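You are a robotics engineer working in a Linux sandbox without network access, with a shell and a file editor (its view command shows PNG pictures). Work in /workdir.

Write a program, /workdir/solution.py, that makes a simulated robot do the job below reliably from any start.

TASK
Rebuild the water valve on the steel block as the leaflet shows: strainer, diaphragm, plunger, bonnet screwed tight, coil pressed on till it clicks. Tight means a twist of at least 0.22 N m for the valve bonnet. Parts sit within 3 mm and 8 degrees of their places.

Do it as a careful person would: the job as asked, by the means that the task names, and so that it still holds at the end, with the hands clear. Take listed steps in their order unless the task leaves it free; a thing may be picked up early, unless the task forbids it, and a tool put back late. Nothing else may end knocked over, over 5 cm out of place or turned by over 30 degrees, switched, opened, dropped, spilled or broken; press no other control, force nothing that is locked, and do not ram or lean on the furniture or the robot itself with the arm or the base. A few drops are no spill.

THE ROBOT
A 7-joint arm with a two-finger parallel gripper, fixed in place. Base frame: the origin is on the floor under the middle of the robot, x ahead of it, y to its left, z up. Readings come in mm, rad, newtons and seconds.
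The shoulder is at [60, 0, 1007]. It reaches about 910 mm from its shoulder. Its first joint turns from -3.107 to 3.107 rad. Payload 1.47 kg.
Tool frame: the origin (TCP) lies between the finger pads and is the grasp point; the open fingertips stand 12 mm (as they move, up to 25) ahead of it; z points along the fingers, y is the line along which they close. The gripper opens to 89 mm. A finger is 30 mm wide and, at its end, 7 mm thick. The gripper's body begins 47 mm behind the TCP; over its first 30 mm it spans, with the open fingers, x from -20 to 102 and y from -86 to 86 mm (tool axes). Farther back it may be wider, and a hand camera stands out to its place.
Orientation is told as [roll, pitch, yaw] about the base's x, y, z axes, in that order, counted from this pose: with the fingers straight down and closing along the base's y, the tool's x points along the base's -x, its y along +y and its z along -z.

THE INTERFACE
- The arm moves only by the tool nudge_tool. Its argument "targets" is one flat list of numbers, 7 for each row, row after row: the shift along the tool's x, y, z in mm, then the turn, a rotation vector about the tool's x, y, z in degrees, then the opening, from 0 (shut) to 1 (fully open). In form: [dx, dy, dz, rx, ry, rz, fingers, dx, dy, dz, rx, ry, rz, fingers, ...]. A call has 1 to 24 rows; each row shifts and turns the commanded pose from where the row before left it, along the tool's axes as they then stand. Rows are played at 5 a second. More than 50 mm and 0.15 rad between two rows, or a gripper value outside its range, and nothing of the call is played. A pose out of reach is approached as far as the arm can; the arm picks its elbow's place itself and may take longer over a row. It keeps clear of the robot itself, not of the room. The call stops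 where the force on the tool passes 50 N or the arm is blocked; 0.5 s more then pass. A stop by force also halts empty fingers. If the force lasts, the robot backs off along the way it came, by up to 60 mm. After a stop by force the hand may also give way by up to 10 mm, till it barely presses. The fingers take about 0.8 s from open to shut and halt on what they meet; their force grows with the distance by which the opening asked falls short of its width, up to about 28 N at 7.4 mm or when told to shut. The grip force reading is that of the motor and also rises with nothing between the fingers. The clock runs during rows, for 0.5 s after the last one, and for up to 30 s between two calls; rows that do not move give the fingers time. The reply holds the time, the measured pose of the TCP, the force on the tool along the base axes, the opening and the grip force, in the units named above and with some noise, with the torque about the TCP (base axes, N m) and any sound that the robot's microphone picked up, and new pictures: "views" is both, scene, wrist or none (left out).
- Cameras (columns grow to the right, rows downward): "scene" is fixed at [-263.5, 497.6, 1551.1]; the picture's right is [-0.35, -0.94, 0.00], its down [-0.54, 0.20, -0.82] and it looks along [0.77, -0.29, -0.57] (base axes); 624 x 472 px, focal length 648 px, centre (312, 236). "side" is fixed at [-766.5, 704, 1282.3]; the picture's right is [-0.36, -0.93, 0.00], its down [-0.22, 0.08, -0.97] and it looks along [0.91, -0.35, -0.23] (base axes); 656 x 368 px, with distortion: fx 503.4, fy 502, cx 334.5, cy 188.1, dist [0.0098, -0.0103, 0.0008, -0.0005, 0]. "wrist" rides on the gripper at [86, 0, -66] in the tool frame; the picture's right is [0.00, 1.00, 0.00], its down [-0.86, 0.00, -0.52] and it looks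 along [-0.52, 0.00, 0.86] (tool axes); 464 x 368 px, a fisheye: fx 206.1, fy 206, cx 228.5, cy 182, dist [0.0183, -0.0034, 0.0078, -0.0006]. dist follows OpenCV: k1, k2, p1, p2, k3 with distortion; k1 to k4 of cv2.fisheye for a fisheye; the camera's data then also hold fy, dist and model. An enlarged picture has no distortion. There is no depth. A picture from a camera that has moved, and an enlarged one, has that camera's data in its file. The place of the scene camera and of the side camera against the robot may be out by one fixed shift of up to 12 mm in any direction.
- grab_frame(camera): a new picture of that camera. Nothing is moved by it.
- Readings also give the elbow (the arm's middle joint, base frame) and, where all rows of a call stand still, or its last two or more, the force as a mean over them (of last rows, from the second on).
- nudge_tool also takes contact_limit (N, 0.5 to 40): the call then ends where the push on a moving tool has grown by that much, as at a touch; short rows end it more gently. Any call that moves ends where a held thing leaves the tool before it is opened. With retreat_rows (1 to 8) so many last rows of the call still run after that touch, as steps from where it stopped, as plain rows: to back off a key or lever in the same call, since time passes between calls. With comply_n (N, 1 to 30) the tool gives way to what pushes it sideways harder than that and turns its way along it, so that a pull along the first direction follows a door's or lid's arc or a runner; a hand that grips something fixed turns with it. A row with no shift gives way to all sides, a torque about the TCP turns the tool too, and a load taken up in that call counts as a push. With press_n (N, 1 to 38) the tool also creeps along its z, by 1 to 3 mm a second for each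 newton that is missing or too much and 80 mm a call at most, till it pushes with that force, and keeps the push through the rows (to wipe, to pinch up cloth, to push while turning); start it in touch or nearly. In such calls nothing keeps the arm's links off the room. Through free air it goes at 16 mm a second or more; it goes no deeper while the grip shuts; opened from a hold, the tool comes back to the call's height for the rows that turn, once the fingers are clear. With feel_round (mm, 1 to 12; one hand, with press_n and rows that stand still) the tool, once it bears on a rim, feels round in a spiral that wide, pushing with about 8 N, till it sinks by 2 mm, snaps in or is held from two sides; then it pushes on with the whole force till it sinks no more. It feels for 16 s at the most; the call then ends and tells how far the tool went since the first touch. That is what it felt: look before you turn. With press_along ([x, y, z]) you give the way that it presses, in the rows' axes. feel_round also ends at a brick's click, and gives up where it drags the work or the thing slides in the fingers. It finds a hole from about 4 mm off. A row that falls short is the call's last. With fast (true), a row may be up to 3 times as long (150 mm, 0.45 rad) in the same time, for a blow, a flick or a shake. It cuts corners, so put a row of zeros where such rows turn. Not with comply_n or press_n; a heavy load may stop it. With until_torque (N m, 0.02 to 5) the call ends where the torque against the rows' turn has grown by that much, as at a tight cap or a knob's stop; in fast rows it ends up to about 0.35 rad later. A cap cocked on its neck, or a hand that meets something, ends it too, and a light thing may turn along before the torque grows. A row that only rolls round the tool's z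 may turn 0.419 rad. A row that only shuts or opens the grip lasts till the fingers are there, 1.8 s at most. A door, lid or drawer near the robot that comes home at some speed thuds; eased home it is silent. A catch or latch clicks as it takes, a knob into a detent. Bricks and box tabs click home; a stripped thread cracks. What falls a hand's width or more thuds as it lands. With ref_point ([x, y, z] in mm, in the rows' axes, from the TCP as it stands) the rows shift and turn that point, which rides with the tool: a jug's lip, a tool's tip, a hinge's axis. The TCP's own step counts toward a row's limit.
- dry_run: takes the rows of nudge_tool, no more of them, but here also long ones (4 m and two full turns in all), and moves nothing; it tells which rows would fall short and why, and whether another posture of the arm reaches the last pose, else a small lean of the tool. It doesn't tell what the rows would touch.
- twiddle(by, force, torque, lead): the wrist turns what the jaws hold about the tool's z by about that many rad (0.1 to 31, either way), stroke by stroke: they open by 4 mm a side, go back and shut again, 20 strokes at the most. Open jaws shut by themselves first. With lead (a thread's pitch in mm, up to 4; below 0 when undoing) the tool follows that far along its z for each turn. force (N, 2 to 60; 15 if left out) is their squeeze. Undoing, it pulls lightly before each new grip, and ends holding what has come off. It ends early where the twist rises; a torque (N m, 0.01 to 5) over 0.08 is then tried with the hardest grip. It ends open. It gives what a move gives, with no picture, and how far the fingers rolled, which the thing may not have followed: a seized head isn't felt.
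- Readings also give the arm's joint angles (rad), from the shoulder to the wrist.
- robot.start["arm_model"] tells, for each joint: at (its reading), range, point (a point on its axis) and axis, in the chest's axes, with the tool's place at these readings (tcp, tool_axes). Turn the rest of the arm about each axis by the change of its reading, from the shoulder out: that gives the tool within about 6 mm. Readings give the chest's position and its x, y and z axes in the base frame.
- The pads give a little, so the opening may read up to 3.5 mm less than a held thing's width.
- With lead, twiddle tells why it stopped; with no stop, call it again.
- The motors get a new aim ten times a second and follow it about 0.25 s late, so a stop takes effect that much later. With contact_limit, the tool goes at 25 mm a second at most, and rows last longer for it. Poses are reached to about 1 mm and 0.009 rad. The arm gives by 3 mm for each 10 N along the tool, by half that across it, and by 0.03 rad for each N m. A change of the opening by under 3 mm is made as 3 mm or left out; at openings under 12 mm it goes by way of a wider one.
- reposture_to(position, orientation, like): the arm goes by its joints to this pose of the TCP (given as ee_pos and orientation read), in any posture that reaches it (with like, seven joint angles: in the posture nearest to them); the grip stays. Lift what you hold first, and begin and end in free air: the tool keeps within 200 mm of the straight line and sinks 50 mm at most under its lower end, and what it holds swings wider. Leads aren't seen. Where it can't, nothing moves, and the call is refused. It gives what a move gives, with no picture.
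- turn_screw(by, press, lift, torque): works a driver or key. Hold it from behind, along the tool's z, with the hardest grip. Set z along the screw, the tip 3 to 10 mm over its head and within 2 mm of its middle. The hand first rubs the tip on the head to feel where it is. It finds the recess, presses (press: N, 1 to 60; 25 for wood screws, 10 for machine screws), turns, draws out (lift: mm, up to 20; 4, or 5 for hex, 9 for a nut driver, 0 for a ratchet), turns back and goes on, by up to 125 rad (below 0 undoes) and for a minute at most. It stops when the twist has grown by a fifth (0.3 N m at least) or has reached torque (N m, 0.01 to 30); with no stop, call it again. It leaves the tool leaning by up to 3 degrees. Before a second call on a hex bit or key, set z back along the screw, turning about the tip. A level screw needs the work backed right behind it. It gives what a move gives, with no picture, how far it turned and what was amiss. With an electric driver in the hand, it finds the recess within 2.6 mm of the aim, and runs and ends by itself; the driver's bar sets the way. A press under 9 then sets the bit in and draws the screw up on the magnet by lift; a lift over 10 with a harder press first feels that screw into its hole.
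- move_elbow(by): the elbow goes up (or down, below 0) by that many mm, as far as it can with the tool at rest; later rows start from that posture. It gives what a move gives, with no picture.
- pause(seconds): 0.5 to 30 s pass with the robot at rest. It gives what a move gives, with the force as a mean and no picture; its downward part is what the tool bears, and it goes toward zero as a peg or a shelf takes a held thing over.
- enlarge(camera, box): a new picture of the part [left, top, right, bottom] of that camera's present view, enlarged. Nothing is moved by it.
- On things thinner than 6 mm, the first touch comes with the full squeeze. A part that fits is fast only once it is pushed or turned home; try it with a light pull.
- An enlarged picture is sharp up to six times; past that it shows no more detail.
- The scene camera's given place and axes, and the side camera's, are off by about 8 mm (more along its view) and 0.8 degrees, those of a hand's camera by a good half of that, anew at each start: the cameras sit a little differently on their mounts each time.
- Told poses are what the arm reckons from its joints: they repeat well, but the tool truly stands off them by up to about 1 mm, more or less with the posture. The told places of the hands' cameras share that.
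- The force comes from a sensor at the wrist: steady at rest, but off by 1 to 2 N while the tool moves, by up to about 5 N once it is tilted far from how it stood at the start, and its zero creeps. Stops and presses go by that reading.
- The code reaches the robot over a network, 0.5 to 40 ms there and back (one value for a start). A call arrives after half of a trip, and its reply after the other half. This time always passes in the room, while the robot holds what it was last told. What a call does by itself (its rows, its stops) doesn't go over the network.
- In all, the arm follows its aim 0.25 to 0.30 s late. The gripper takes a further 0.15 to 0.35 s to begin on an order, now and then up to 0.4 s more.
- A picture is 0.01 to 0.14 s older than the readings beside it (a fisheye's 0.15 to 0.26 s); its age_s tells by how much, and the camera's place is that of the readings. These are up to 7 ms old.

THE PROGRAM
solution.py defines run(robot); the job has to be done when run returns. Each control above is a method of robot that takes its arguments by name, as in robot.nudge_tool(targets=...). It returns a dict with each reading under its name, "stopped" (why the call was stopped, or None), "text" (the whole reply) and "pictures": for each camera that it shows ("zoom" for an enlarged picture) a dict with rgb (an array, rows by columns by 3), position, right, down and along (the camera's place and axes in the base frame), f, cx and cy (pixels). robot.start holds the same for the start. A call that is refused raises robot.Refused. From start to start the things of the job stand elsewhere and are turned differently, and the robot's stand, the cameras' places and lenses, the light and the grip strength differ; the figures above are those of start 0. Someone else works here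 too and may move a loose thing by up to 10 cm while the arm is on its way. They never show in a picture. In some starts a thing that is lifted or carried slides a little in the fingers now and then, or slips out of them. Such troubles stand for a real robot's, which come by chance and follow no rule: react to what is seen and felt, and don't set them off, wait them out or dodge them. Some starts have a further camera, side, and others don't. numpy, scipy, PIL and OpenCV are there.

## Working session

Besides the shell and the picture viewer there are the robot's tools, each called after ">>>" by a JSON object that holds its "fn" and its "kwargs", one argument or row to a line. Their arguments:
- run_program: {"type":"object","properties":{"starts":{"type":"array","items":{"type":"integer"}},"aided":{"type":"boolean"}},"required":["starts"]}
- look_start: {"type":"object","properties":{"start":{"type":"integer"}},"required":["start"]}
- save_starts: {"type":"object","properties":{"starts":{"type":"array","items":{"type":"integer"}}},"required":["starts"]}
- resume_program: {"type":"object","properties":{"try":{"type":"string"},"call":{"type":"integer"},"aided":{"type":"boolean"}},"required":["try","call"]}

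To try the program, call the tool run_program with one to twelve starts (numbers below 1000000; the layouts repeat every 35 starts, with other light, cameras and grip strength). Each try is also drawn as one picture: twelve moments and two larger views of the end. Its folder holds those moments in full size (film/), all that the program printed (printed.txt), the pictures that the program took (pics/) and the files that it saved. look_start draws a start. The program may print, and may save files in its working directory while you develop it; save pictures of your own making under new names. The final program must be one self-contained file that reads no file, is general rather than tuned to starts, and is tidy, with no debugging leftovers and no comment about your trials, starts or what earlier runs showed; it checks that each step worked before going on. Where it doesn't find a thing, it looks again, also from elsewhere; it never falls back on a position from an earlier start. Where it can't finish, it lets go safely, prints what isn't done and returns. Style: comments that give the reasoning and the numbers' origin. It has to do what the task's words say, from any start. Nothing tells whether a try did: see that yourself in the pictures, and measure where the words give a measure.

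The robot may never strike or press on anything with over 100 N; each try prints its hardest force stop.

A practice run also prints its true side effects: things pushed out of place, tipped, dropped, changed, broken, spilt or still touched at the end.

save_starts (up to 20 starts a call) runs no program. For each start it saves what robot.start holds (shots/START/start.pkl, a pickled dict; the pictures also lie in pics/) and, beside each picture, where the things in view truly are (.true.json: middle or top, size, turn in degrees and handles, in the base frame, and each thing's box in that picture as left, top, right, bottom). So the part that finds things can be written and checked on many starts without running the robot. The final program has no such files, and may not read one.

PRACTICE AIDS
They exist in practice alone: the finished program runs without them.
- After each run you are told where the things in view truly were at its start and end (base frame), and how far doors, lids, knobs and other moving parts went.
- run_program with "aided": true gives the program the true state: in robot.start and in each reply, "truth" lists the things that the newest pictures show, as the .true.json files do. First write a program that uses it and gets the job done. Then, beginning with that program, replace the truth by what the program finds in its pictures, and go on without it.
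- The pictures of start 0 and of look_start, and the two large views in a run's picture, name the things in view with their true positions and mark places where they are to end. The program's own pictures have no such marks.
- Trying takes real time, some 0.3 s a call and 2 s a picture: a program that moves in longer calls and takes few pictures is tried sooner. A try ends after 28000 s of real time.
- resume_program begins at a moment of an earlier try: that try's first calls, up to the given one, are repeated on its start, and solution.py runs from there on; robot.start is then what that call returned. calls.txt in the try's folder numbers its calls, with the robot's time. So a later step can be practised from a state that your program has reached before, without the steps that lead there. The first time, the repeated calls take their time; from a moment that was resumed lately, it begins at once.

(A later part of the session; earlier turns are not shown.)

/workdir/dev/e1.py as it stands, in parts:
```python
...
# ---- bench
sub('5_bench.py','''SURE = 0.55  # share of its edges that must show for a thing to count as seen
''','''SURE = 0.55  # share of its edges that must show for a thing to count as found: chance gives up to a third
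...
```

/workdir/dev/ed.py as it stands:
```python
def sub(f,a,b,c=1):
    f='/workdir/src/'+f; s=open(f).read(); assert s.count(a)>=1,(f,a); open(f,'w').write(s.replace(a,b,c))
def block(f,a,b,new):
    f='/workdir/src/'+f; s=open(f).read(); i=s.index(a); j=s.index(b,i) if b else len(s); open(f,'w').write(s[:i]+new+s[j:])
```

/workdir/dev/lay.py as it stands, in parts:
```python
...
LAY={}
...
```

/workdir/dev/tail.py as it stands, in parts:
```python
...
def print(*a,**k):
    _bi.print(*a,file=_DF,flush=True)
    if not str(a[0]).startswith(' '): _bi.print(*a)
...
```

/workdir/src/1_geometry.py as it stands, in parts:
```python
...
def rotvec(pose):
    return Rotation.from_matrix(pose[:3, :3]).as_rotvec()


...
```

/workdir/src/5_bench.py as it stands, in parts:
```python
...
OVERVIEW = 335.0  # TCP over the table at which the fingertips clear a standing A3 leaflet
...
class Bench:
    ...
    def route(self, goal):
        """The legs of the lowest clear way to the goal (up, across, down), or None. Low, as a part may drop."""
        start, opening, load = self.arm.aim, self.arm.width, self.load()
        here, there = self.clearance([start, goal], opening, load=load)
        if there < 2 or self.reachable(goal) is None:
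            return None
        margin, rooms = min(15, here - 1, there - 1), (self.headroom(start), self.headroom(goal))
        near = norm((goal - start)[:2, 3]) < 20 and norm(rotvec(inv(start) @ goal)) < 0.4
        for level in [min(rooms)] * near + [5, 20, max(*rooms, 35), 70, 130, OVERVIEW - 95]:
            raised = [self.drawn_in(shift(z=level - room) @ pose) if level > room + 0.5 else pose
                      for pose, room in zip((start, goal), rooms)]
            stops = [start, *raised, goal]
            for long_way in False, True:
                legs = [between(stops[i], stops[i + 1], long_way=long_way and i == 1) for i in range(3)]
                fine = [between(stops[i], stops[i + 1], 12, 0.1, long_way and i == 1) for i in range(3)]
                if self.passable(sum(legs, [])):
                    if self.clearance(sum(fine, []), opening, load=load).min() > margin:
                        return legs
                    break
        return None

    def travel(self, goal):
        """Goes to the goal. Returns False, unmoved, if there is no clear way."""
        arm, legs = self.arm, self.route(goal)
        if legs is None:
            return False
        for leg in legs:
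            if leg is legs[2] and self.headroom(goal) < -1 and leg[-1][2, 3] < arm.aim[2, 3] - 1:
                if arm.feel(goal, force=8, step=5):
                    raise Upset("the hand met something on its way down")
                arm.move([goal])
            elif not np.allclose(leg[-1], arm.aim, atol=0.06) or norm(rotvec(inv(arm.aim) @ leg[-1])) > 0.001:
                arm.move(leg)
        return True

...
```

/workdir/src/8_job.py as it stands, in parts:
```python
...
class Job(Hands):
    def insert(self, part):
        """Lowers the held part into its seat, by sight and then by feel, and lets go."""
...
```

>>> {"fn": "run_program", "kwargs": {
  "starts": [1,3,4,9,10,11,12,13,14,15,16,17],
  "aided": true
}}

```text
start 1: the program ran to its end; ended at 2 s after 2 calls; force stops 0; side effects: none; picture: runs/023_start1/film.png
truly, at the start (base frame, mm): water valve body middle [729.0, 97.0, 778.0], turned -161.0 degrees; inlet strainer middle [554.0, 133.0, 771.0], turned 171.0 degrees; valve diaphragm middle [418.0, 172.0, 768.0], turned -26.0 degrees; valve plunger middle [404.0, 131.0, 772.0], turned -61.0 degrees; valve bonnet middle [528.0, 75.0, 786.0], turned 171.0 degrees; solenoid coil middle [443.0, 87.0, 772.0], turned 171.0 degrees; valve parts board middle [487.0, 110.0, 757.0], turned 171.0 degrees
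truly, at the end (base frame, mm): water valve body middle [729.0, 97.0, 778.0], turned -161.0 degrees; inlet strainer middle [554.0, 133.0, 771.0], turned 171.0 degrees; valve diaphragm middle [418.0, 172.0, 768.0], turned -26.0 degrees; valve plunger middle [404.0, 131.0, 772.0], turned -61.0 degrees; valve bonnet middle [528.0, 75.0, 786.0], turned 171.0 degrees; solenoid coil middle [443.0, 87.0, 772.0], turned 171.0 degrees; valve parts board middle [487.0, 110.0, 757.0], turned 171.0 degrees
Traceback (most recent call last):
  File "solution.py", line 1803, in run
    try: _run(robot)
         ~~~~^^^^^^^
  File "solution.py", line 1708, in run
    job.rebuild()
    ~~~~~~~~~~~^^
  File "solution.py", line 1686, in rebuild
    step()
    ~~~~^^
  File "solution.py", line 1022, in get_bearings
    for fresh in self.lookouts(self.board.pose[:3, 3]):
                 ~~~~~~~~~~~~~^^^^^^^^^^^^^^^^^^^^^^^^
  File "solution.py", line 954, in lookouts
    yield self.overview(point[:2] + offset)
          ~~~~~~~~~~~~~^^^^^^^^^^^^^^^^^^^^
  File "solution.py", line 928, in overview
    if self.travel(self.drawn_in(shift(z=self.table + OVERVIEW - pose[2, 3]) @ pose)):
       ~~~~~~~~~~~^^^^^^^^^^^^^^^^^^^^^^^^^^^^^^^^^^^^^^^^^^^^^^^^^^^^^^^^^^^^^^^^^^^
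  File "solution.py", line 872, in travel
    arm, legs = self.arm, self.route(goal)
                          ~~~~~~~~~~^^^^^^
  File "solution.py", line 857, in route
    for level in [min(rooms)] * near + [5, 20, max(*rooms, 35), 70, 130, OVERVIEW - 95]:
                 ~~~~~~~~~~~~~^~~~~~
TypeError: can't multiply sequence by non-int of type 'numpy.bool'
real 1.504857063293457 robot 2.0

start 3: the program ran to its end; ended at 2 s after 2 calls; force stops 0; side effects: none; picture: runs/023_start3/film.png
truly, at the start (base frame, mm): water valve body middle [721.0, 209.0, 778.0], turned 137.0 degrees; inlet strainer middle [539.0, 317.0, 759.0], turned 1.0 degrees; valve diaphragm middle [491.0, 273.0, 768.0], turned -25.0 degrees; valve plunger middle [418.0, 237.0, 772.0], turned 79.0 degrees; valve bonnet middle [511.0, 193.0, 781.0], turned -13.0 degrees; solenoid coil middle [430.0, 189.0, 772.0], turned -27.0 degrees; valve parts board middle [488.0, 226.0, 757.0], turned 171.0 degrees
truly, at the end (base frame, mm): water valve body middle [721.0, 209.0, 778.0], turned 137.0 degrees; inlet strainer middle [539.0, 317.0, 759.0], turned 1.0 degrees; valve diaphragm middle [491.0, 273.0, 768.0], turned -25.0 degrees; valve plunger middle [418.0, 237.0, 772.0], turned 79.0 degrees; valve bonnet middle [511.0, 193.0, 781.0], turned -13.0 degrees; solenoid coil middle [430.0, 189.0, 772.0], turned -27.0 degrees; valve parts board middle [488.0, 226.0, 757.0], turned 171.0 degrees
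Traceback (most recent call last):
  File "solution.py", line 1803, in run
    try: _run(robot)
         ~~~~^^^^^^^
  File "solution.py", line 1708, in run
    job.rebuild()
    ~~~~~~~~~~~^^
  File "solution.py", line 1686, in rebuild
    step()
    ~~~~^^
  File "solution.py", line 1022, in get_bearings
    for fresh in self.lookouts(self.board.pose[:3, 3]):
                 ~~~~~~~~~~~~~^^^^^^^^^^^^^^^^^^^^^^^^
  File "solution.py", line 954, in lookouts
    yield self.overview(point[:2] + offset)
          ~~~~~~~~~~~~~^^^^^^^^^^^^^^^^^^^^
  File "solution.py", line 928, in overview
    if self.travel(self.drawn_in(shift(z=self.table + OVERVIEW - pose[2, 3]) @ pose)):
       ~~~~~~~~~~~^^^^^^^^^^^^^^^^^^^^^^^^^^^^^^^^^^^^^^^^^^^^^^^^^^^^^^^^^^^^^^^^^^^
  File "solution.py", line 872, in travel
    arm, legs = self.arm, self.route(goal)
                          ~~~~~~~~~~^^^^^^
  File "solution.py", line 857, in route
    for level in [min(rooms)] * near + [5, 20, max(*rooms, 35), 70, 130, OVERVIEW - 95]:
                 ~~~~~~~~~~~~~^~~~~~
TypeError: can't multiply sequence by non-int of type 'numpy.bool'
real 1.8091444969177246 robot 2.0

start 4: the program ran to its end; ended at 2 s after 2 calls; force stops 0; side effects: none; picture: runs/023_start4/film.png
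truly, at the start (base frame, mm): water valve body middle [678.0, 272.0, 778.0], turned -163.0 degrees; inlet strainer middle [509.0, 339.0, 771.0], turned 176.0 degrees; valve diaphragm middle [447.0, 344.0, 768.0], turned 176.0 degrees; valve plunger middle [361.0, 272.0, 772.0], turned -85.0 degrees; valve bonnet middle [487.0, 279.0, 786.0], turned 176.0 degrees; solenoid coil middle [402.0, 285.0, 772.0], turned 176.0 degrees; carrot top middle [447.0, -168.0, 762.0], turned -150.0 degrees; scrap saucer middle [460.0, -190.0, 760.0], turned 0.0 degrees; celery stub middle [448.0, -210.0, 762.0], turned -30.0 degrees; lemon peel middle [485.0, -190.0, 763.0], turned 90.0 degrees; water valve leaflet middle [717.0, 40.0, 883.0], turned 170.0 degrees
truly, at the end (base frame, mm): water valve body middle [678.0, 272.0, 778.0], turned -163.0 degrees; inlet strainer middle [509.0, 339.0, 771.0], turned 176.0 degrees; valve diaphragm middle [447.0, 344.0, 768.0], turned 176.0 degrees; valve plunger middle [361.0, 272.0, 772.0], turned -85.0 degrees; valve bonnet middle [487.0, 279.0, 786.0], turned 176.0 degrees; solenoid coil middle [402.0, 285.0, 772.0], turned 176.0 degrees; carrot top middle [447.0, -168.0, 762.0], turned -150.0 degrees; scrap saucer middle [460.0, -190.0, 760.0], turned 0.0 degrees; celery stub middle [448.0, -210.0, 762.0], turned -30.0 degrees; lemon peel middle [485.0, -190.0, 763.0], turned 90.0 degrees; water valve leaflet middle [717.0, 40.0, 883.0], turned 170.0 degrees
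Traceback (most recent call last):
  File "solution.py", line 1803, in run
    try: _run(robot)
         ~~~~^^^^^^^
  File "solution.py", line 1708, in run
    job.rebuild()
    ~~~~~~~~~~~^^
  File "solution.py", line 1686, in rebuild
    step()
    ~~~~^^
  File "solution.py", line 1022, in get_bearings
    for fresh in self.lookouts(self.board.pose[:3, 3]):
                 ~~~~~~~~~~~~~^^^^^^^^^^^^^^^^^^^^^^^^
  File "solution.py", line 954, in lookouts
    yield self.overview(point[:2] + offset)
          ~~~~~~~~~~~~~^^^^^^^^^^^^^^^^^^^^
  File "solution.py", line 928, in overview
    if self.travel(self.drawn_in(shift(z=self.table + OVERVIEW - pose[2, 3]) @ pose)):
       ~~~~~~~~~~~^^^^^^^^^^^^^^^^^^^^^^^^^^^^^^^^^^^^^^^^^^^^^^^^^^^^^^^^^^^^^^^^^^^
  File "solution.py", line 872, in travel
    arm, legs = self.arm, self.route(goal)
                          ~~~~~~~~~~^^^^^^
  File "solution.py", line 857, in route
    for level in [min(rooms)] * near + [5, 20, max(*rooms, 35), 70, 130, OVERVIEW - 95]:
                 ~~~~~~~~~~~~~^~~~~~
TypeError: can't multiply sequence by non-int of type 'numpy.bool'
real 1.8425300121307373 robot 1.9

start 9: the program ran to its end; ended at 2 s after 2 calls; force stops 0; side effects: none; picture: runs/023_start9/film.png
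truly, at the start (base frame, mm): water valve body middle [331.0, 452.0, 778.0], turned -144.0 degrees; inlet strainer middle [445.0, 306.0, 771.0], turned 14.0 degrees; valve diaphragm middle [502.0, 283.0, 768.0], turned -39.0 degrees; valve plunger middle [548.0, 245.0, 772.0], turned -39.0 degrees; valve bonnet middle [507.0, 359.0, 786.0], turned -39.0 degrees; solenoid coil middle [573.0, 306.0, 772.0], turned -39.0 degrees; water valve leaflet middle [498.0, 625.0, 883.0], turned -48.0 degrees
truly, at the end (base frame, mm): water valve body middle [331.0, 452.0, 778.0], turned -144.0 degrees; inlet strainer middle [445.0, 306.0, 771.0], turned 14.0 degrees; valve diaphragm middle [502.0, 283.0, 768.0], turned -39.0 degrees; valve plunger middle [548.0, 245.0, 772.0], turned -39.0 degrees; valve bonnet middle [507.0, 359.0, 786.0], turned -39.0 degrees; solenoid coil middle [573.0, 306.0, 772.0], turned -39.0 degrees; water valve leaflet middle [498.0, 625.0, 883.0], turned -48.0 degrees
Traceback (most recent call last):
  File "solution.py", line 1803, in run
    try: _run(robot)
         ~~~~^^^^^^^
  File "solution.py", line 1708, in run
    job.rebuild()
    ~~~~~~~~~~~^^
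  File "solution.py", line 1686, in rebuild
    step()
    ~~~~^^
  File "solution.py", line 1022, in get_bearings
    for fresh in self.lookouts(self.board.pose[:3, 3]):
                 ~~~~~~~~~~~~~^^^^^^^^^^^^^^^^^^^^^^^^
  File "solution.py", line 954, in lookouts
    yield self.overview(point[:2] + offset)
          ~~~~~~~~~~~~~^^^^^^^^^^^^^^^^^^^^
  File "solution.py", line 928, in overview
    if self.travel(self.drawn_in(shift(z=self.table + OVERVIEW - pose[2, 3]) @ pose)):
       ~~~~~~~~~~~^^^^^^^^^^^^^^^^^^^^^^^^^^^^^^^^^^^^^^^^^^^^^^^^^^^^^^^^^^^^^^^^^^^
  File "solution.py", line 872, in travel
    arm, legs = self.arm, self.route(goal)
                          ~~~~~~~~~~^^^^^^
  File "solution.py", line 857, in route
    for level in [min(rooms)] * near + [5, 20, max(*rooms, 35), 70, 130, OVERVIEW - 95]:
                 ~~~~~~~~~~~~~^~~~~~
TypeError: can't multiply sequence by non-int of type 'numpy.bool'
real 1.8605105876922607 robot 2.0

start 10: the program ran to its end; ended at 2 s after 2 calls; force stops 0; side effects: none; picture: runs/023_start10/film.png
truly, at the start (base frame, mm): water valve body middle [705.0, 280.0, 778.0], turned -86.0 degrees; inlet strainer middle [386.0, 266.0, 763.0], turned -123.0 degrees; valve diaphragm middle [495.0, 265.0, 768.0], turned -18.0 degrees; valve plunger middle [456.0, 261.0, 772.0], turned -61.0 degrees; valve bonnet middle [547.0, 209.0, 786.0], turned 175.0 degrees; solenoid coil middle [449.0, 197.0, 772.0], turned 57.0 degrees; water valve leaflet middle [668.0, -33.0, 883.0], turned 176.0 degrees; carrot top middle [497.0, -218.0, 762.0], turned -150.0 degrees; scrap saucer middle [510.0, -240.0, 760.0], turned 0.0 degrees; lemon peel middle [535.0, -240.0, 763.0], turned 90.0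 degrees; celery stub middle [498.0, -260.0, 762.0], turned -30.0 degrees; valve parts board middle [504.0, 240.0, 757.0], turned 175.0 degrees
truly, at the end (base frame, mm): water valve body middle [705.0, 280.0, 778.0], turned -86.0 degrees; inlet strainer middle [386.0, 266.0, 763.0], turned -123.0 degrees; valve diaphragm middle [495.0, 265.0, 768.0], turned -18.0 degrees; valve plunger middle [456.0, 261.0, 772.0], turned -61.0 degrees; valve bonnet middle [547.0, 209.0, 786.0], turned 175.0 degrees; solenoid coil middle [449.0, 197.0, 772.0], turned 57.0 degrees; water valve leaflet middle [668.0, -33.0, 883.0], turned 176.0 degrees; carrot top middle [497.0, -218.0, 762.0], turned -150.0 degrees; scrap saucer middle [510.0, -240.0, 760.0], turned 0.0 degrees; lemon peel middle [535.0, -240.0, 763.0], turned 90.0 degrees; celery stub middle [498.0, -260.0, 762.0], turned -30.0 degrees
Traceback (most recent call last):
  File "solution.py", line 1803, in run
    try: _run(robot)
         ~~~~^^^^^^^
  File "solution.py", line 1708, in run
    job.rebuild()
    ~~~~~~~~~~~^^
  File "solution.py", line 1686, in rebuild
    step()
    ~~~~^^
  File "solution.py", line 1022, in get_bearings
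    for fresh in self.lookouts(self.board.pose[:3, 3]):
                 ~~~~~~~~~~~~~^^^^^^^^^^^^^^^^^^^^^^^^
  File "solution.py", line 954, in lookouts
    yield self.overview(point[:2] + offset)
          ~~~~~~~~~~~~~^^^^^^^^^^^^^^^^^^^^
  File "solution.py", line 928, in overview
    if self.travel(self.drawn_in(shift(z=self.table + OVERVIEW - pose[2, 3]) @ pose)):
       ~~~~~~~~~~~^^^^^^^^^^^^^^^^^^^^^^^^^^^^^^^^^^^^^^^^^^^^^^^^^^^^^^^^^^^^^^^^^^^
  File "solution.py", line 872, in travel
    arm, legs = self.arm, self.route(goal)
                          ~~~~~~~~~~^^^^^^
  File "solution.py", line 857, in route
    for level in [min(rooms)] * near + [5, 20, max(*rooms, 35), 70, 130, OVERVIEW - 95]:
                 ~~~~~~~~~~~~~^~~~~~
TypeError: can't multiply sequence by non-int of type 'numpy.bool'
real 1.755722999572754 robot 2.0

start 11: the program ran to its end; ended at 2 s after 2 calls; force stops 0; side effects: none; picture: runs/023_start11/film.png
truly, at the start (base frame, mm): water valve body middle [674.0, 230.0, 778.0], turned 85.0 degrees; inlet strainer middle [557.0, 214.0, 771.0], turned 180.0 degrees; valve diaphragm middle [484.0, 184.0, 768.0], turned -135.0 degrees; valve plunger middle [490.0, 234.0, 772.0], turned 26.0 degrees; valve bonnet middle [540.0, 152.0, 786.0], turned 180.0 degrees; solenoid coil middle [416.0, 140.0, 772.0], turned -15.0 degrees
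truly, at the end (base frame, mm): water valve body middle [674.0, 230.0, 778.0], turned 85.0 degrees; inlet strainer middle [557.0, 214.0, 771.0], turned 180.0 degrees; valve diaphragm middle [484.0, 184.0, 768.0], turned -135.0 degrees; valve plunger middle [490.0, 234.0, 772.0], turned 26.0 degrees; valve bonnet middle [540.0, 152.0, 786.0], turned 180.0 degrees; solenoid coil middle [416.0, 140.0, 772.0], turned -15.0 degrees
Traceback (most recent call last):
  File "solution.py", line 1803, in run
    try: _run(robot)
         ~~~~^^^^^^^
  File "solution.py", line 1708, in run
    job.rebuild()
    ~~~~~~~~~~~^^
  File "solution.py", line 1686, in rebuild
    step()
    ~~~~^^
  File "solution.py", line 1022, in get_bearings
    for fresh in self.lookouts(self.board.pose[:3, 3]):
                 ~~~~~~~~~~~~~^^^^^^^^^^^^^^^^^^^^^^^^
  File "solution.py", line 954, in lookouts
    yield self.overview(point[:2] + offset)
          ~~~~~~~~~~~~~^^^^^^^^^^^^^^^^^^^^
  File "solution.py", line 928, in overview
    if self.travel(self.drawn_in(shift(z=self.table + OVERVIEW - pose[2, 3]) @ pose)):
       ~~~~~~~~~~~^^^^^^^^^^^^^^^^^^^^^^^^^^^^^^^^^^^^^^^^^^^^^^^^^^^^^^^^^^^^^^^^^^^
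  File "solution.py", line 872, in travel
    arm, legs = self.arm, self.route(goal)
                          ~~~~~~~~~~^^^^^^
  File "solution.py", line 857, in route
    for level in [min(rooms)] * near + [5, 20, max(*rooms, 35), 70, 130, OVERVIEW - 95]:
                 ~~~~~~~~~~~~~^~~~~~
TypeError: can't multiply sequence by non-int of type 'numpy.bool'
real 2.0801119804382324 robot 2.0

start 12: the program ran to its end; ended at 1 s after 1 calls; force stops 0; side effects: none; picture: runs/023_start12/film.png
truly, at the start (base frame, mm): water valve body middle [657.0, 321.0, 778.0], turned -105.0 degrees; inlet strainer middle [507.0, 314.0, 771.0], turned 180.0 degrees; valve diaphragm middle [403.0, 328.0, 768.0], turned -115.0 degrees; valve plunger middle [355.0, 220.0, 772.0], turned -52.0 degrees; valve bonnet middle [490.0, 252.0, 786.0], turned -180.0 degrees; solenoid coil middle [405.0, 251.0, 772.0], turned -180.0 degrees; valve parts board middle [445.0, 280.0, 757.0], turned 180.0 degrees; carrot top middle [447.0, -168.0, 762.0], turned -150.0 degrees; water valve leaflet middle [728.0, 45.0, 883.0], turned 168.0 degrees
truly, at the end (base frame, mm): water valve body middle [657.0, 321.0, 778.0], turned -105.0 degrees; inlet strainer middle [507.0, 314.0, 771.0], turned 180.0 degrees; valve diaphragm middle [403.0, 328.0, 768.0], turned -115.0 degrees; valve plunger middle [355.0, 220.0, 772.0], turned -52.0 degrees; valve bonnet middle [490.0, 252.0, 786.0], turned -180.0 degrees; solenoid coil middle [405.0, 251.0, 772.0], turned -180.0 degrees; valve parts board middle [445.0, 280.0, 757.0], turned 180.0 degrees; carrot top middle [447.0, -168.0, 762.0], turned -150.0 degrees; water valve leaflet middle [728.0, 45.0, 883.0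], turned 168.0 degrees
Traceback (most recent call last):
  File "solution.py", line 1803, in run
    try: _run(robot)
         ~~~~^^^^^^^
  File "solution.py", line 1708, in run
    job.rebuild()
    ~~~~~~~~~~~^^
  File "solution.py", line 1686, in rebuild
    step()
    ~~~~^^
  File "solution.py", line 1022, in get_bearings
    for fresh in self.lookouts(self.board.pose[:3, 3]):
                 ~~~~~~~~~~~~~^^^^^^^^^^^^^^^^^^^^^^^^
  File "solution.py", line 954, in lookouts
    yield self.overview(point[:2] + offset)
          ~~~~~~~~~~~~~^^^^^^^^^^^^^^^^^^^^
  File "solution.py", line 928, in overview
    if self.travel(self.drawn_in(shift(z=self.table + OVERVIEW - pose[2, 3]) @ pose)):
       ~~~~~~~~~~~^^^^^^^^^^^^^^^^^^^^^^^^^^^^^^^^^^^^^^^^^^^^^^^^^^^^^^^^^^^^^^^^^^^
  File "solution.py", line 872, in travel
    arm, legs = self.arm, self.route(goal)
                          ~~~~~~~~~~^^^^^^
  File "solution.py", line 857, in route
    for level in [min(rooms)] * near + [5, 20, max(*rooms, 35), 70, 130, OVERVIEW - 95]:
                 ~~~~~~~~~~~~~^~~~~~
TypeError: can't multiply sequence by non-int of type 'numpy.bool'
real 0.8824460506439209 robot 0.8

start 13: the program ran to its end; ended at 2 s after 2 calls; force stops 0; side effects: none; picture: runs/023_start13/film.png
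truly, at the start (base frame, mm): water valve body middle [654.0, 301.0, 778.0], turned 117.0 degrees; inlet strainer middle [443.0, 379.0, 759.0], turned -163.0 degrees; valve diaphragm middle [441.0, 303.0, 768.0], turned 178.0 degrees; valve plunger middle [352.0, 251.0, 772.0], turned 52.0 degrees; valve bonnet middle [483.0, 239.0, 786.0], turned 178.0 degrees; solenoid coil middle [398.0, 241.0, 772.0], turned 178.0 degrees; valve parts board middle [439.0, 269.0, 757.0], turned 178.0 degrees; water valve leaflet middle [651.0, 72.0, 883.0], turned -178.0 degrees
truly, at the end (base frame, mm): water valve body middle [654.0, 301.0, 778.0], turned 117.0 degrees; inlet strainer middle [443.0, 379.0, 759.0], turned -163.0 degrees; valve diaphragm middle [441.0, 303.0, 768.0], turned 178.0 degrees; valve plunger middle [352.0, 251.0, 772.0], turned 52.0 degrees; valve bonnet middle [483.0, 239.0, 786.0], turned 178.0 degrees; solenoid coil middle [398.0, 241.0, 772.0], turned 178.0 degrees; valve parts board middle [439.0, 269.0, 757.0], turned 178.0 degrees; water valve leaflet middle [651.0, 72.0, 883.0], turned -178.0 degrees
Traceback (most recent call last):
  File "solution.py", line 1803, in run
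    try: _run(robot)
         ~~~~^^^^^^^
  File "solution.py", line 1708, in run
    job.rebuild()
    ~~~~~~~~~~~^^
  File "solution.py", line 1686, in rebuild
    step()
    ~~~~^^
  File "solution.py", line 1022, in get_bearings
    for fresh in self.lookouts(self.board.pose[:3, 3]):
                 ~~~~~~~~~~~~~^^^^^^^^^^^^^^^^^^^^^^^^
  File "solution.py", line 954, in lookouts
    yield self.overview(point[:2] + offset)
          ~~~~~~~~~~~~~^^^^^^^^^^^^^^^^^^^^
  File "solution.py", line 928, in overview
    if self.travel(self.drawn_in(shift(z=self.table + OVERVIEW - pose[2, 3]) @ pose)):
       ~~~~~~~~~~~^^^^^^^^^^^^^^^^^^^^^^^^^^^^^^^^^^^^^^^^^^^^^^^^^^^^^^^^^^^^^^^^^^^
  File "solution.py", line 872, in travel
    arm, legs = self.arm, self.route(goal)
                          ~~~~~~~~~~^^^^^^
  File "solution.py", line 857, in route
    for level in [min(rooms)] * near + [5, 20, max(*rooms, 35), 70, 130, OVERVIEW - 95]:
                 ~~~~~~~~~~~~~^~~~~~
TypeError: can't multiply sequence by non-int of type 'numpy.bool'
real 1.9775309562683105 robot 2.2

start 14: the program ran to its end; ended at 2 s after 2 calls; force stops 0; side effects: none; picture: runs/023_start14/film.png
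truly, at the start (base frame, mm): water valve body middle [634.0, 327.0, 778.0], turned 101.0 degrees; inlet strainer middle [501.0, 329.0, 771.0], turned -73.0 degrees; valve diaphragm middle [435.0, 312.0, 768.0], turned 168.0 degrees; valve plunger middle [355.0, 300.0, 772.0], turned -123.0 degrees; valve bonnet middle [490.0, 252.0, 786.0], turned -180.0 degrees; solenoid coil middle [405.0, 251.0, 772.0], turned -180.0 degrees; valve parts board middle [445.0, 280.0, 757.0], turned -180.0 degrees; water valve leaflet middle [647.0, 59.0, 883.0], turned -173.0 degrees
truly, at the end (base frame, mm): water valve body middle [634.0, 327.0, 778.0], turned 101.0 degrees; inlet strainer middle [501.0, 329.0, 771.0], turned -73.0 degrees; valve diaphragm middle [435.0, 312.0, 768.0], turned 168.0 degrees; valve plunger middle [355.0, 300.0, 772.0], turned -123.0 degrees; valve bonnet middle [490.0, 252.0, 786.0], turned -180.0 degrees; solenoid coil middle [405.0, 251.0, 772.0], turned -180.0 degrees; valve parts board middle [445.0, 280.0, 757.0], turned -180.0 degrees; water valve leaflet middle [647.0, 59.0, 883.0], turned -173.0 degrees
Traceback (most recent call last):
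  File "solution.py", line 1803, in run
    try: _run(robot)
         ~~~~^^^^^^^
  File "solution.py", line 1708, in run
    job.rebuild()
    ~~~~~~~~~~~^^
  File "solution.py", line 1686, in rebuild
    step()
    ~~~~^^
  File "solution.py", line 1022, in get_bearings
    for fresh in self.lookouts(self.board.pose[:3, 3]):
                 ~~~~~~~~~~~~~^^^^^^^^^^^^^^^^^^^^^^^^
  File "solution.py", line 954, in lookouts
    yield self.overview(point[:2] + offset)
          ~~~~~~~~~~~~~^^^^^^^^^^^^^^^^^^^^
  File "solution.py", line 928, in overview
    if self.travel(self.drawn_in(shift(z=self.table + OVERVIEW - pose[2, 3]) @ pose)):
       ~~~~~~~~~~~^^^^^^^^^^^^^^^^^^^^^^^^^^^^^^^^^^^^^^^^^^^^^^^^^^^^^^^^^^^^^^^^^^^
  File "solution.py", line 872, in travel
    arm, legs = self.arm, self.route(goal)
                          ~~~~~~~~~~^^^^^^
  File "solution.py", line 857, in route
    for level in [min(rooms)] * near + [5, 20, max(*rooms, 35), 70, 130, OVERVIEW - 95]:
                 ~~~~~~~~~~~~~^~~~~~
TypeError: can't multiply sequence by non-int of type 'numpy.bool'
real 1.8050334453582764 robot 2.2

start 15: the program ran to its end; ended at 1 s after 1 calls; force stops 0; side effects: none; picture: runs/023_start15/film.png
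truly, at the start (base frame, mm): water valve body middle [629.0, 255.0, 778.0], turned 65.0 degrees; inlet strainer middle [466.0, 352.0, 771.0], turned -72.0 degrees; valve diaphragm middle [396.0, 331.0, 768.0], turned -74.0 degrees; valve plunger middle [335.0, 260.0, 772.0], turned -63.0 degrees; valve bonnet middle [457.0, 275.0, 781.0], turned -9.0 degrees; solenoid coil middle [342.0, 305.0, 772.0], turned -157.0 degrees; valve parts board middle [413.0, 316.0, 757.0], turned -166.0 degrees
truly, at the end (base frame, mm): water valve body middle [629.0, 255.0, 778.0], turned 65.0 degrees; inlet strainer middle [466.0, 352.0, 771.0], turned -72.0 degrees; valve diaphragm middle [396.0, 331.0, 768.0], turned -74.0 degrees; valve plunger middle [335.0, 260.0, 772.0], turned -63.0 degrees; valve bonnet middle [457.0, 275.0, 781.0], turned -9.0 degrees; solenoid coil middle [342.0, 305.0, 772.0], turned -157.0 degrees; valve parts board middle [413.0, 316.0, 757.0], turned -166.0 degrees
Traceback (most recent call last):
  File "solution.py", line 1803, in run
    try: _run(robot)
         ~~~~^^^^^^^
  File "solution.py", line 1708, in run
    job.rebuild()
    ~~~~~~~~~~~^^
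  File "solution.py", line 1686, in rebuild
    step()
    ~~~~^^
  File "solution.py", line 1022, in get_bearings
    for fresh in self.lookouts(self.board.pose[:3, 3]):
                 ~~~~~~~~~~~~~^^^^^^^^^^^^^^^^^^^^^^^^
  File "solution.py", line 954, in lookouts
    yield self.overview(point[:2] + offset)
          ~~~~~~~~~~~~~^^^^^^^^^^^^^^^^^^^^
  File "solution.py", line 928, in overview
    if self.travel(self.drawn_in(shift(z=self.table + OVERVIEW - pose[2, 3]) @ pose)):
       ~~~~~~~~~~~^^^^^^^^^^^^^^^^^^^^^^^^^^^^^^^^^^^^^^^^^^^^^^^^^^^^^^^^^^^^^^^^^^^
  File "solution.py", line 872, in travel
    arm, legs = self.arm, self.route(goal)
                          ~~~~~~~~~~^^^^^^
  File "solution.py", line 857, in route
    for level in [min(rooms)] * near + [5, 20, max(*rooms, 35), 70, 130, OVERVIEW - 95]:
                 ~~~~~~~~~~~~~^~~~~~
TypeError: can't multiply sequence by non-int of type 'numpy.bool'
real 0.7258026599884033 robot 0.8

start 16: the program ran to its end; ended at 1 s after 1 calls; force stops 0; side effects: none; picture: runs/023_start16/film.png
truly, at the start (base frame, mm): water valve body middle [650.0, 173.0, 778.0], turned 77.0 degrees; inlet strainer middle [445.0, 259.0, 763.0], turned 1.0 degrees; valve diaphragm middle [432.0, 212.0, 768.0], turned 180.0 degrees; valve plunger middle [395.0, 231.0, 772.0], turned 45.0 degrees; valve bonnet middle [477.0, 150.0, 786.0], turned 180.0 degrees; solenoid coil middle [354.0, 139.0, 772.0], turned 126.0 degrees; valve parts board middle [432.0, 178.0, 757.0], turned 180.0 degrees
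truly, at the end (base frame, mm): water valve body middle [650.0, 173.0, 778.0], turned 77.0 degrees; inlet strainer middle [445.0, 259.0, 763.0], turned 1.0 degrees; valve diaphragm middle [432.0, 212.0, 768.0], turned 180.0 degrees; valve plunger middle [395.0, 231.0, 772.0], turned 45.0 degrees; valve bonnet middle [477.0, 150.0, 786.0], turned 180.0 degrees; solenoid coil middle [354.0, 139.0, 772.0], turned 126.0 degrees; valve parts board middle [432.0, 178.0, 757.0], turned 180.0 degrees
Traceback (most recent call last):
  File "solution.py", line 1803, in run
    try: _run(robot)
         ~~~~^^^^^^^
  File "solution.py", line 1708, in run
    job.rebuild()
    ~~~~~~~~~~~^^
  File "solution.py", line 1686, in rebuild
    step()
    ~~~~^^
  File "solution.py", line 1022, in get_bearings
    for fresh in self.lookouts(self.board.pose[:3, 3]):
                 ~~~~~~~~~~~~~^^^^^^^^^^^^^^^^^^^^^^^^
  File "solution.py", line 954, in lookouts
    yield self.overview(point[:2] + offset)
          ~~~~~~~~~~~~~^^^^^^^^^^^^^^^^^^^^
  File "solution.py", line 928, in overview
    if self.travel(self.drawn_in(shift(z=self.table + OVERVIEW - pose[2, 3]) @ pose)):
       ~~~~~~~~~~~^^^^^^^^^^^^^^^^^^^^^^^^^^^^^^^^^^^^^^^^^^^^^^^^^^^^^^^^^^^^^^^^^^^
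  File "solution.py", line 872, in travel
    arm, legs = self.arm, self.route(goal)
                          ~~~~~~~~~~^^^^^^
  File "solution.py", line 857, in route
    for level in [min(rooms)] * near + [5, 20, max(*rooms, 35), 70, 130, OVERVIEW - 95]:
                 ~~~~~~~~~~~~~^~~~~~
TypeError: can't multiply sequence by non-int of type 'numpy.bool'
real 1.045003890991211 robot 0.8

start 17: the program ran to its end; ended at 2 s after 2 calls; force stops 0; side effects: none; picture: runs/023_start17/film.png
truly, at the start (base frame, mm): water valve body middle [624.0, 241.0, 778.0], turned -125.0 degrees; inlet strainer middle [457.0, 314.0, 771.0], turned -180.0 degrees; valve diaphragm middle [395.0, 314.0, 768.0], turned -180.0 degrees; valve plunger middle [310.0, 335.0, 772.0], turned 180.0 degrees; valve bonnet middle [440.0, 252.0, 786.0], turned -180.0 degrees; solenoid coil middle [355.0, 251.0, 772.0], turned -180.0 degrees; valve parts board middle [395.0, 280.0, 757.0], turned -180.0 degrees
truly, at the end (base frame, mm): water valve body middle [624.0, 241.0, 778.0], turned -125.0 degrees; inlet strainer middle [457.0, 314.0, 771.0], turned -180.0 degrees; valve diaphragm middle [395.0, 314.0, 768.0], turned -180.0 degrees; valve plunger middle [310.0, 335.0, 772.0], turned 180.0 degrees; valve bonnet middle [440.0, 252.0, 786.0], turned -180.0 degrees; solenoid coil middle [355.0, 251.0, 772.0], turned -180.0 degrees
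Traceback (most recent call last):
  File "solution.py", line 1803, in run
    try: _run(robot)
         ~~~~^^^^^^^
  File "solution.py", line 1708, in run
    job.rebuild()
    ~~~~~~~~~~~^^
  File "solution.py", line 1686, in rebuild
    step()
    ~~~~^^
  File "solution.py", line 1022, in get_bearings
    for fresh in self.lookouts(self.board.pose[:3, 3]):
                 ~~~~~~~~~~~~~^^^^^^^^^^^^^^^^^^^^^^^^
  File "solution.py", line 954, in lookouts
    yield self.overview(point[:2] + offset)
          ~~~~~~~~~~~~~^^^^^^^^^^^^^^^^^^^^
  File "solution.py", line 928, in overview
    if self.travel(self.drawn_in(shift(z=self.table + OVERVIEW - pose[2, 3]) @ pose)):
       ~~~~~~~~~~~^^^^^^^^^^^^^^^^^^^^^^^^^^^^^^^^^^^^^^^^^^^^^^^^^^^^^^^^^^^^^^^^^^^
  File "solution.py", line 872, in travel
    arm, legs = self.arm, self.route(goal)
                          ~~~~~~~~~~^^^^^^
  File "solution.py", line 857, in route
    for level in [min(rooms)] * near + [5, 20, max(*rooms, 35), 70, 130, OVERVIEW - 95]:
                 ~~~~~~~~~~~~~^~~~~~
TypeError: can't multiply sequence by non-int of type 'numpy.bool'
real 1.657081127166748 robot 2.3
```

```bash
cd /workdir/dev; python3 - <<'E'
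from ed import *
sub('5_bench.py','''        near = norm((goal - start)[:2, 3]) < 20 and norm(rotvec(inv(start) @ goal)) < 0.4
        for level in [min(rooms)] * near + [5, 20, max(*rooms, 35), 70, 130, OVERVIEW - 95]:
''','''        levels = [5, 20, max(*rooms, 35), 70, 130, OVERVIEW - 95]
        if norm((goal - start)[:2, 3]) < 20 and norm(rotvec(inv(start) @ goal)) < 0.4:
            levels.insert(0, min(rooms))  # a small correction needs no climb
        for level in levels:
''')
sub('5_bench.py','''            elif not np.allclose(leg[-1], arm.aim, atol=0.06) or norm(rotvec(inv(arm.aim) @ leg[-1])) > 0.001:
''','''            elif norm((leg[-1] - arm.aim)[:3, 3]) > 0.1 or norm(rotvec(inv(arm.aim) @ leg[-1])) > 0.001:
''')
E
cat lay.py | head -20; ls ../shots | tr '\n' ' '; python3 -c "
from lay import LAY
print(LAY[3])"
```

```text
import json,pickle,os,numpy as np
LAY={}
for s in range(35):
    if not os.path.exists(f'/workdir/shots/{s}/start.pkl'): continue
    T={}
    for c in ('scene','wrist','side'):
        f=f'/workdir/shots/{s}/pics/000_{c}.true.json'
        if os.path.exists(f):
            for t in json.load(open(f))['things']: T[t['name'].split()[-1]]=t
    LAY[s]=T
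0 1 10 11 12 13 14 15 16 17 18 19 2 21 22 23 24 25 26 27 28 29 3 30 31 32 33 34 4 5 6 7 8 9 {'body': {'name': 'water valve body', 'centre': [721.0, 209.0, 778.0], 'size': [170.0, 110.0, 56.0], 'yaw': 137.0, 'tilt': 0, 'foot_top_z': [750.0, 806.0], 'box': [272, 209, 329, 262]}, 'strainer': {'name': 'inlet strainer', 'centre': [539.0, 317.0, 759.0], 'size': [18.0, 18.0, 27.0], 'yaw': 1.0, 'tilt': 90, 'foot_top_z': [748.0, 769.0], 'box': [317, 282, 334, 295]}, 'diaphragm': {'name': 'valve diaphragm', 'centre': [491.0, 273.0, 768.0], 'size': [28.0, 28.0, 20.0], 'yaw': -25.0, 'tilt': 0, 'foot_top_z': [758.0, 778.0], 'box': [355, 278, 371, 295]}, 'plunger': {'name': 'valve plunger', 'centre': [418.0, 237.0, 772.0], 'size': [10.0, 10.0, 28.0], 'yaw': 79.0, 'tilt': 0, 'foot_top_z': [758.0, 786.0], 'box': [408, 283, 414, 300]}, 'bonnet': {'name': 'valve bonnet', 'centre': [511.0, 193.0, 781.0], 'size': [46.0, 46.0, 56.0], 'yaw': -13.0, 'tilt': 90, 'foot_top_z': [758.0, 804.0], 'box': [375, 250, 402, 278]}, 'coil': {'name': 'solenoid coil', 'centre': [430.0, 189.0, 772.0], 'size': [32.0, 38.0, 28.0], 'yaw': -27.0, 'tilt': 0, 'foot_top_z': [758.0, 786.0], 'box': [407, 268, 433, 291]}, 'board': {'name': 'valve parts board', 'centre': [488.0, 226.0, 757.0], 'size': [200.0, 140.0, 14.0], 'yaw': 171.0, 'tilt': 0, 'foot_top_z': [750.0, 764.0], 'box': [318, 250, 452, 326]}}
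```

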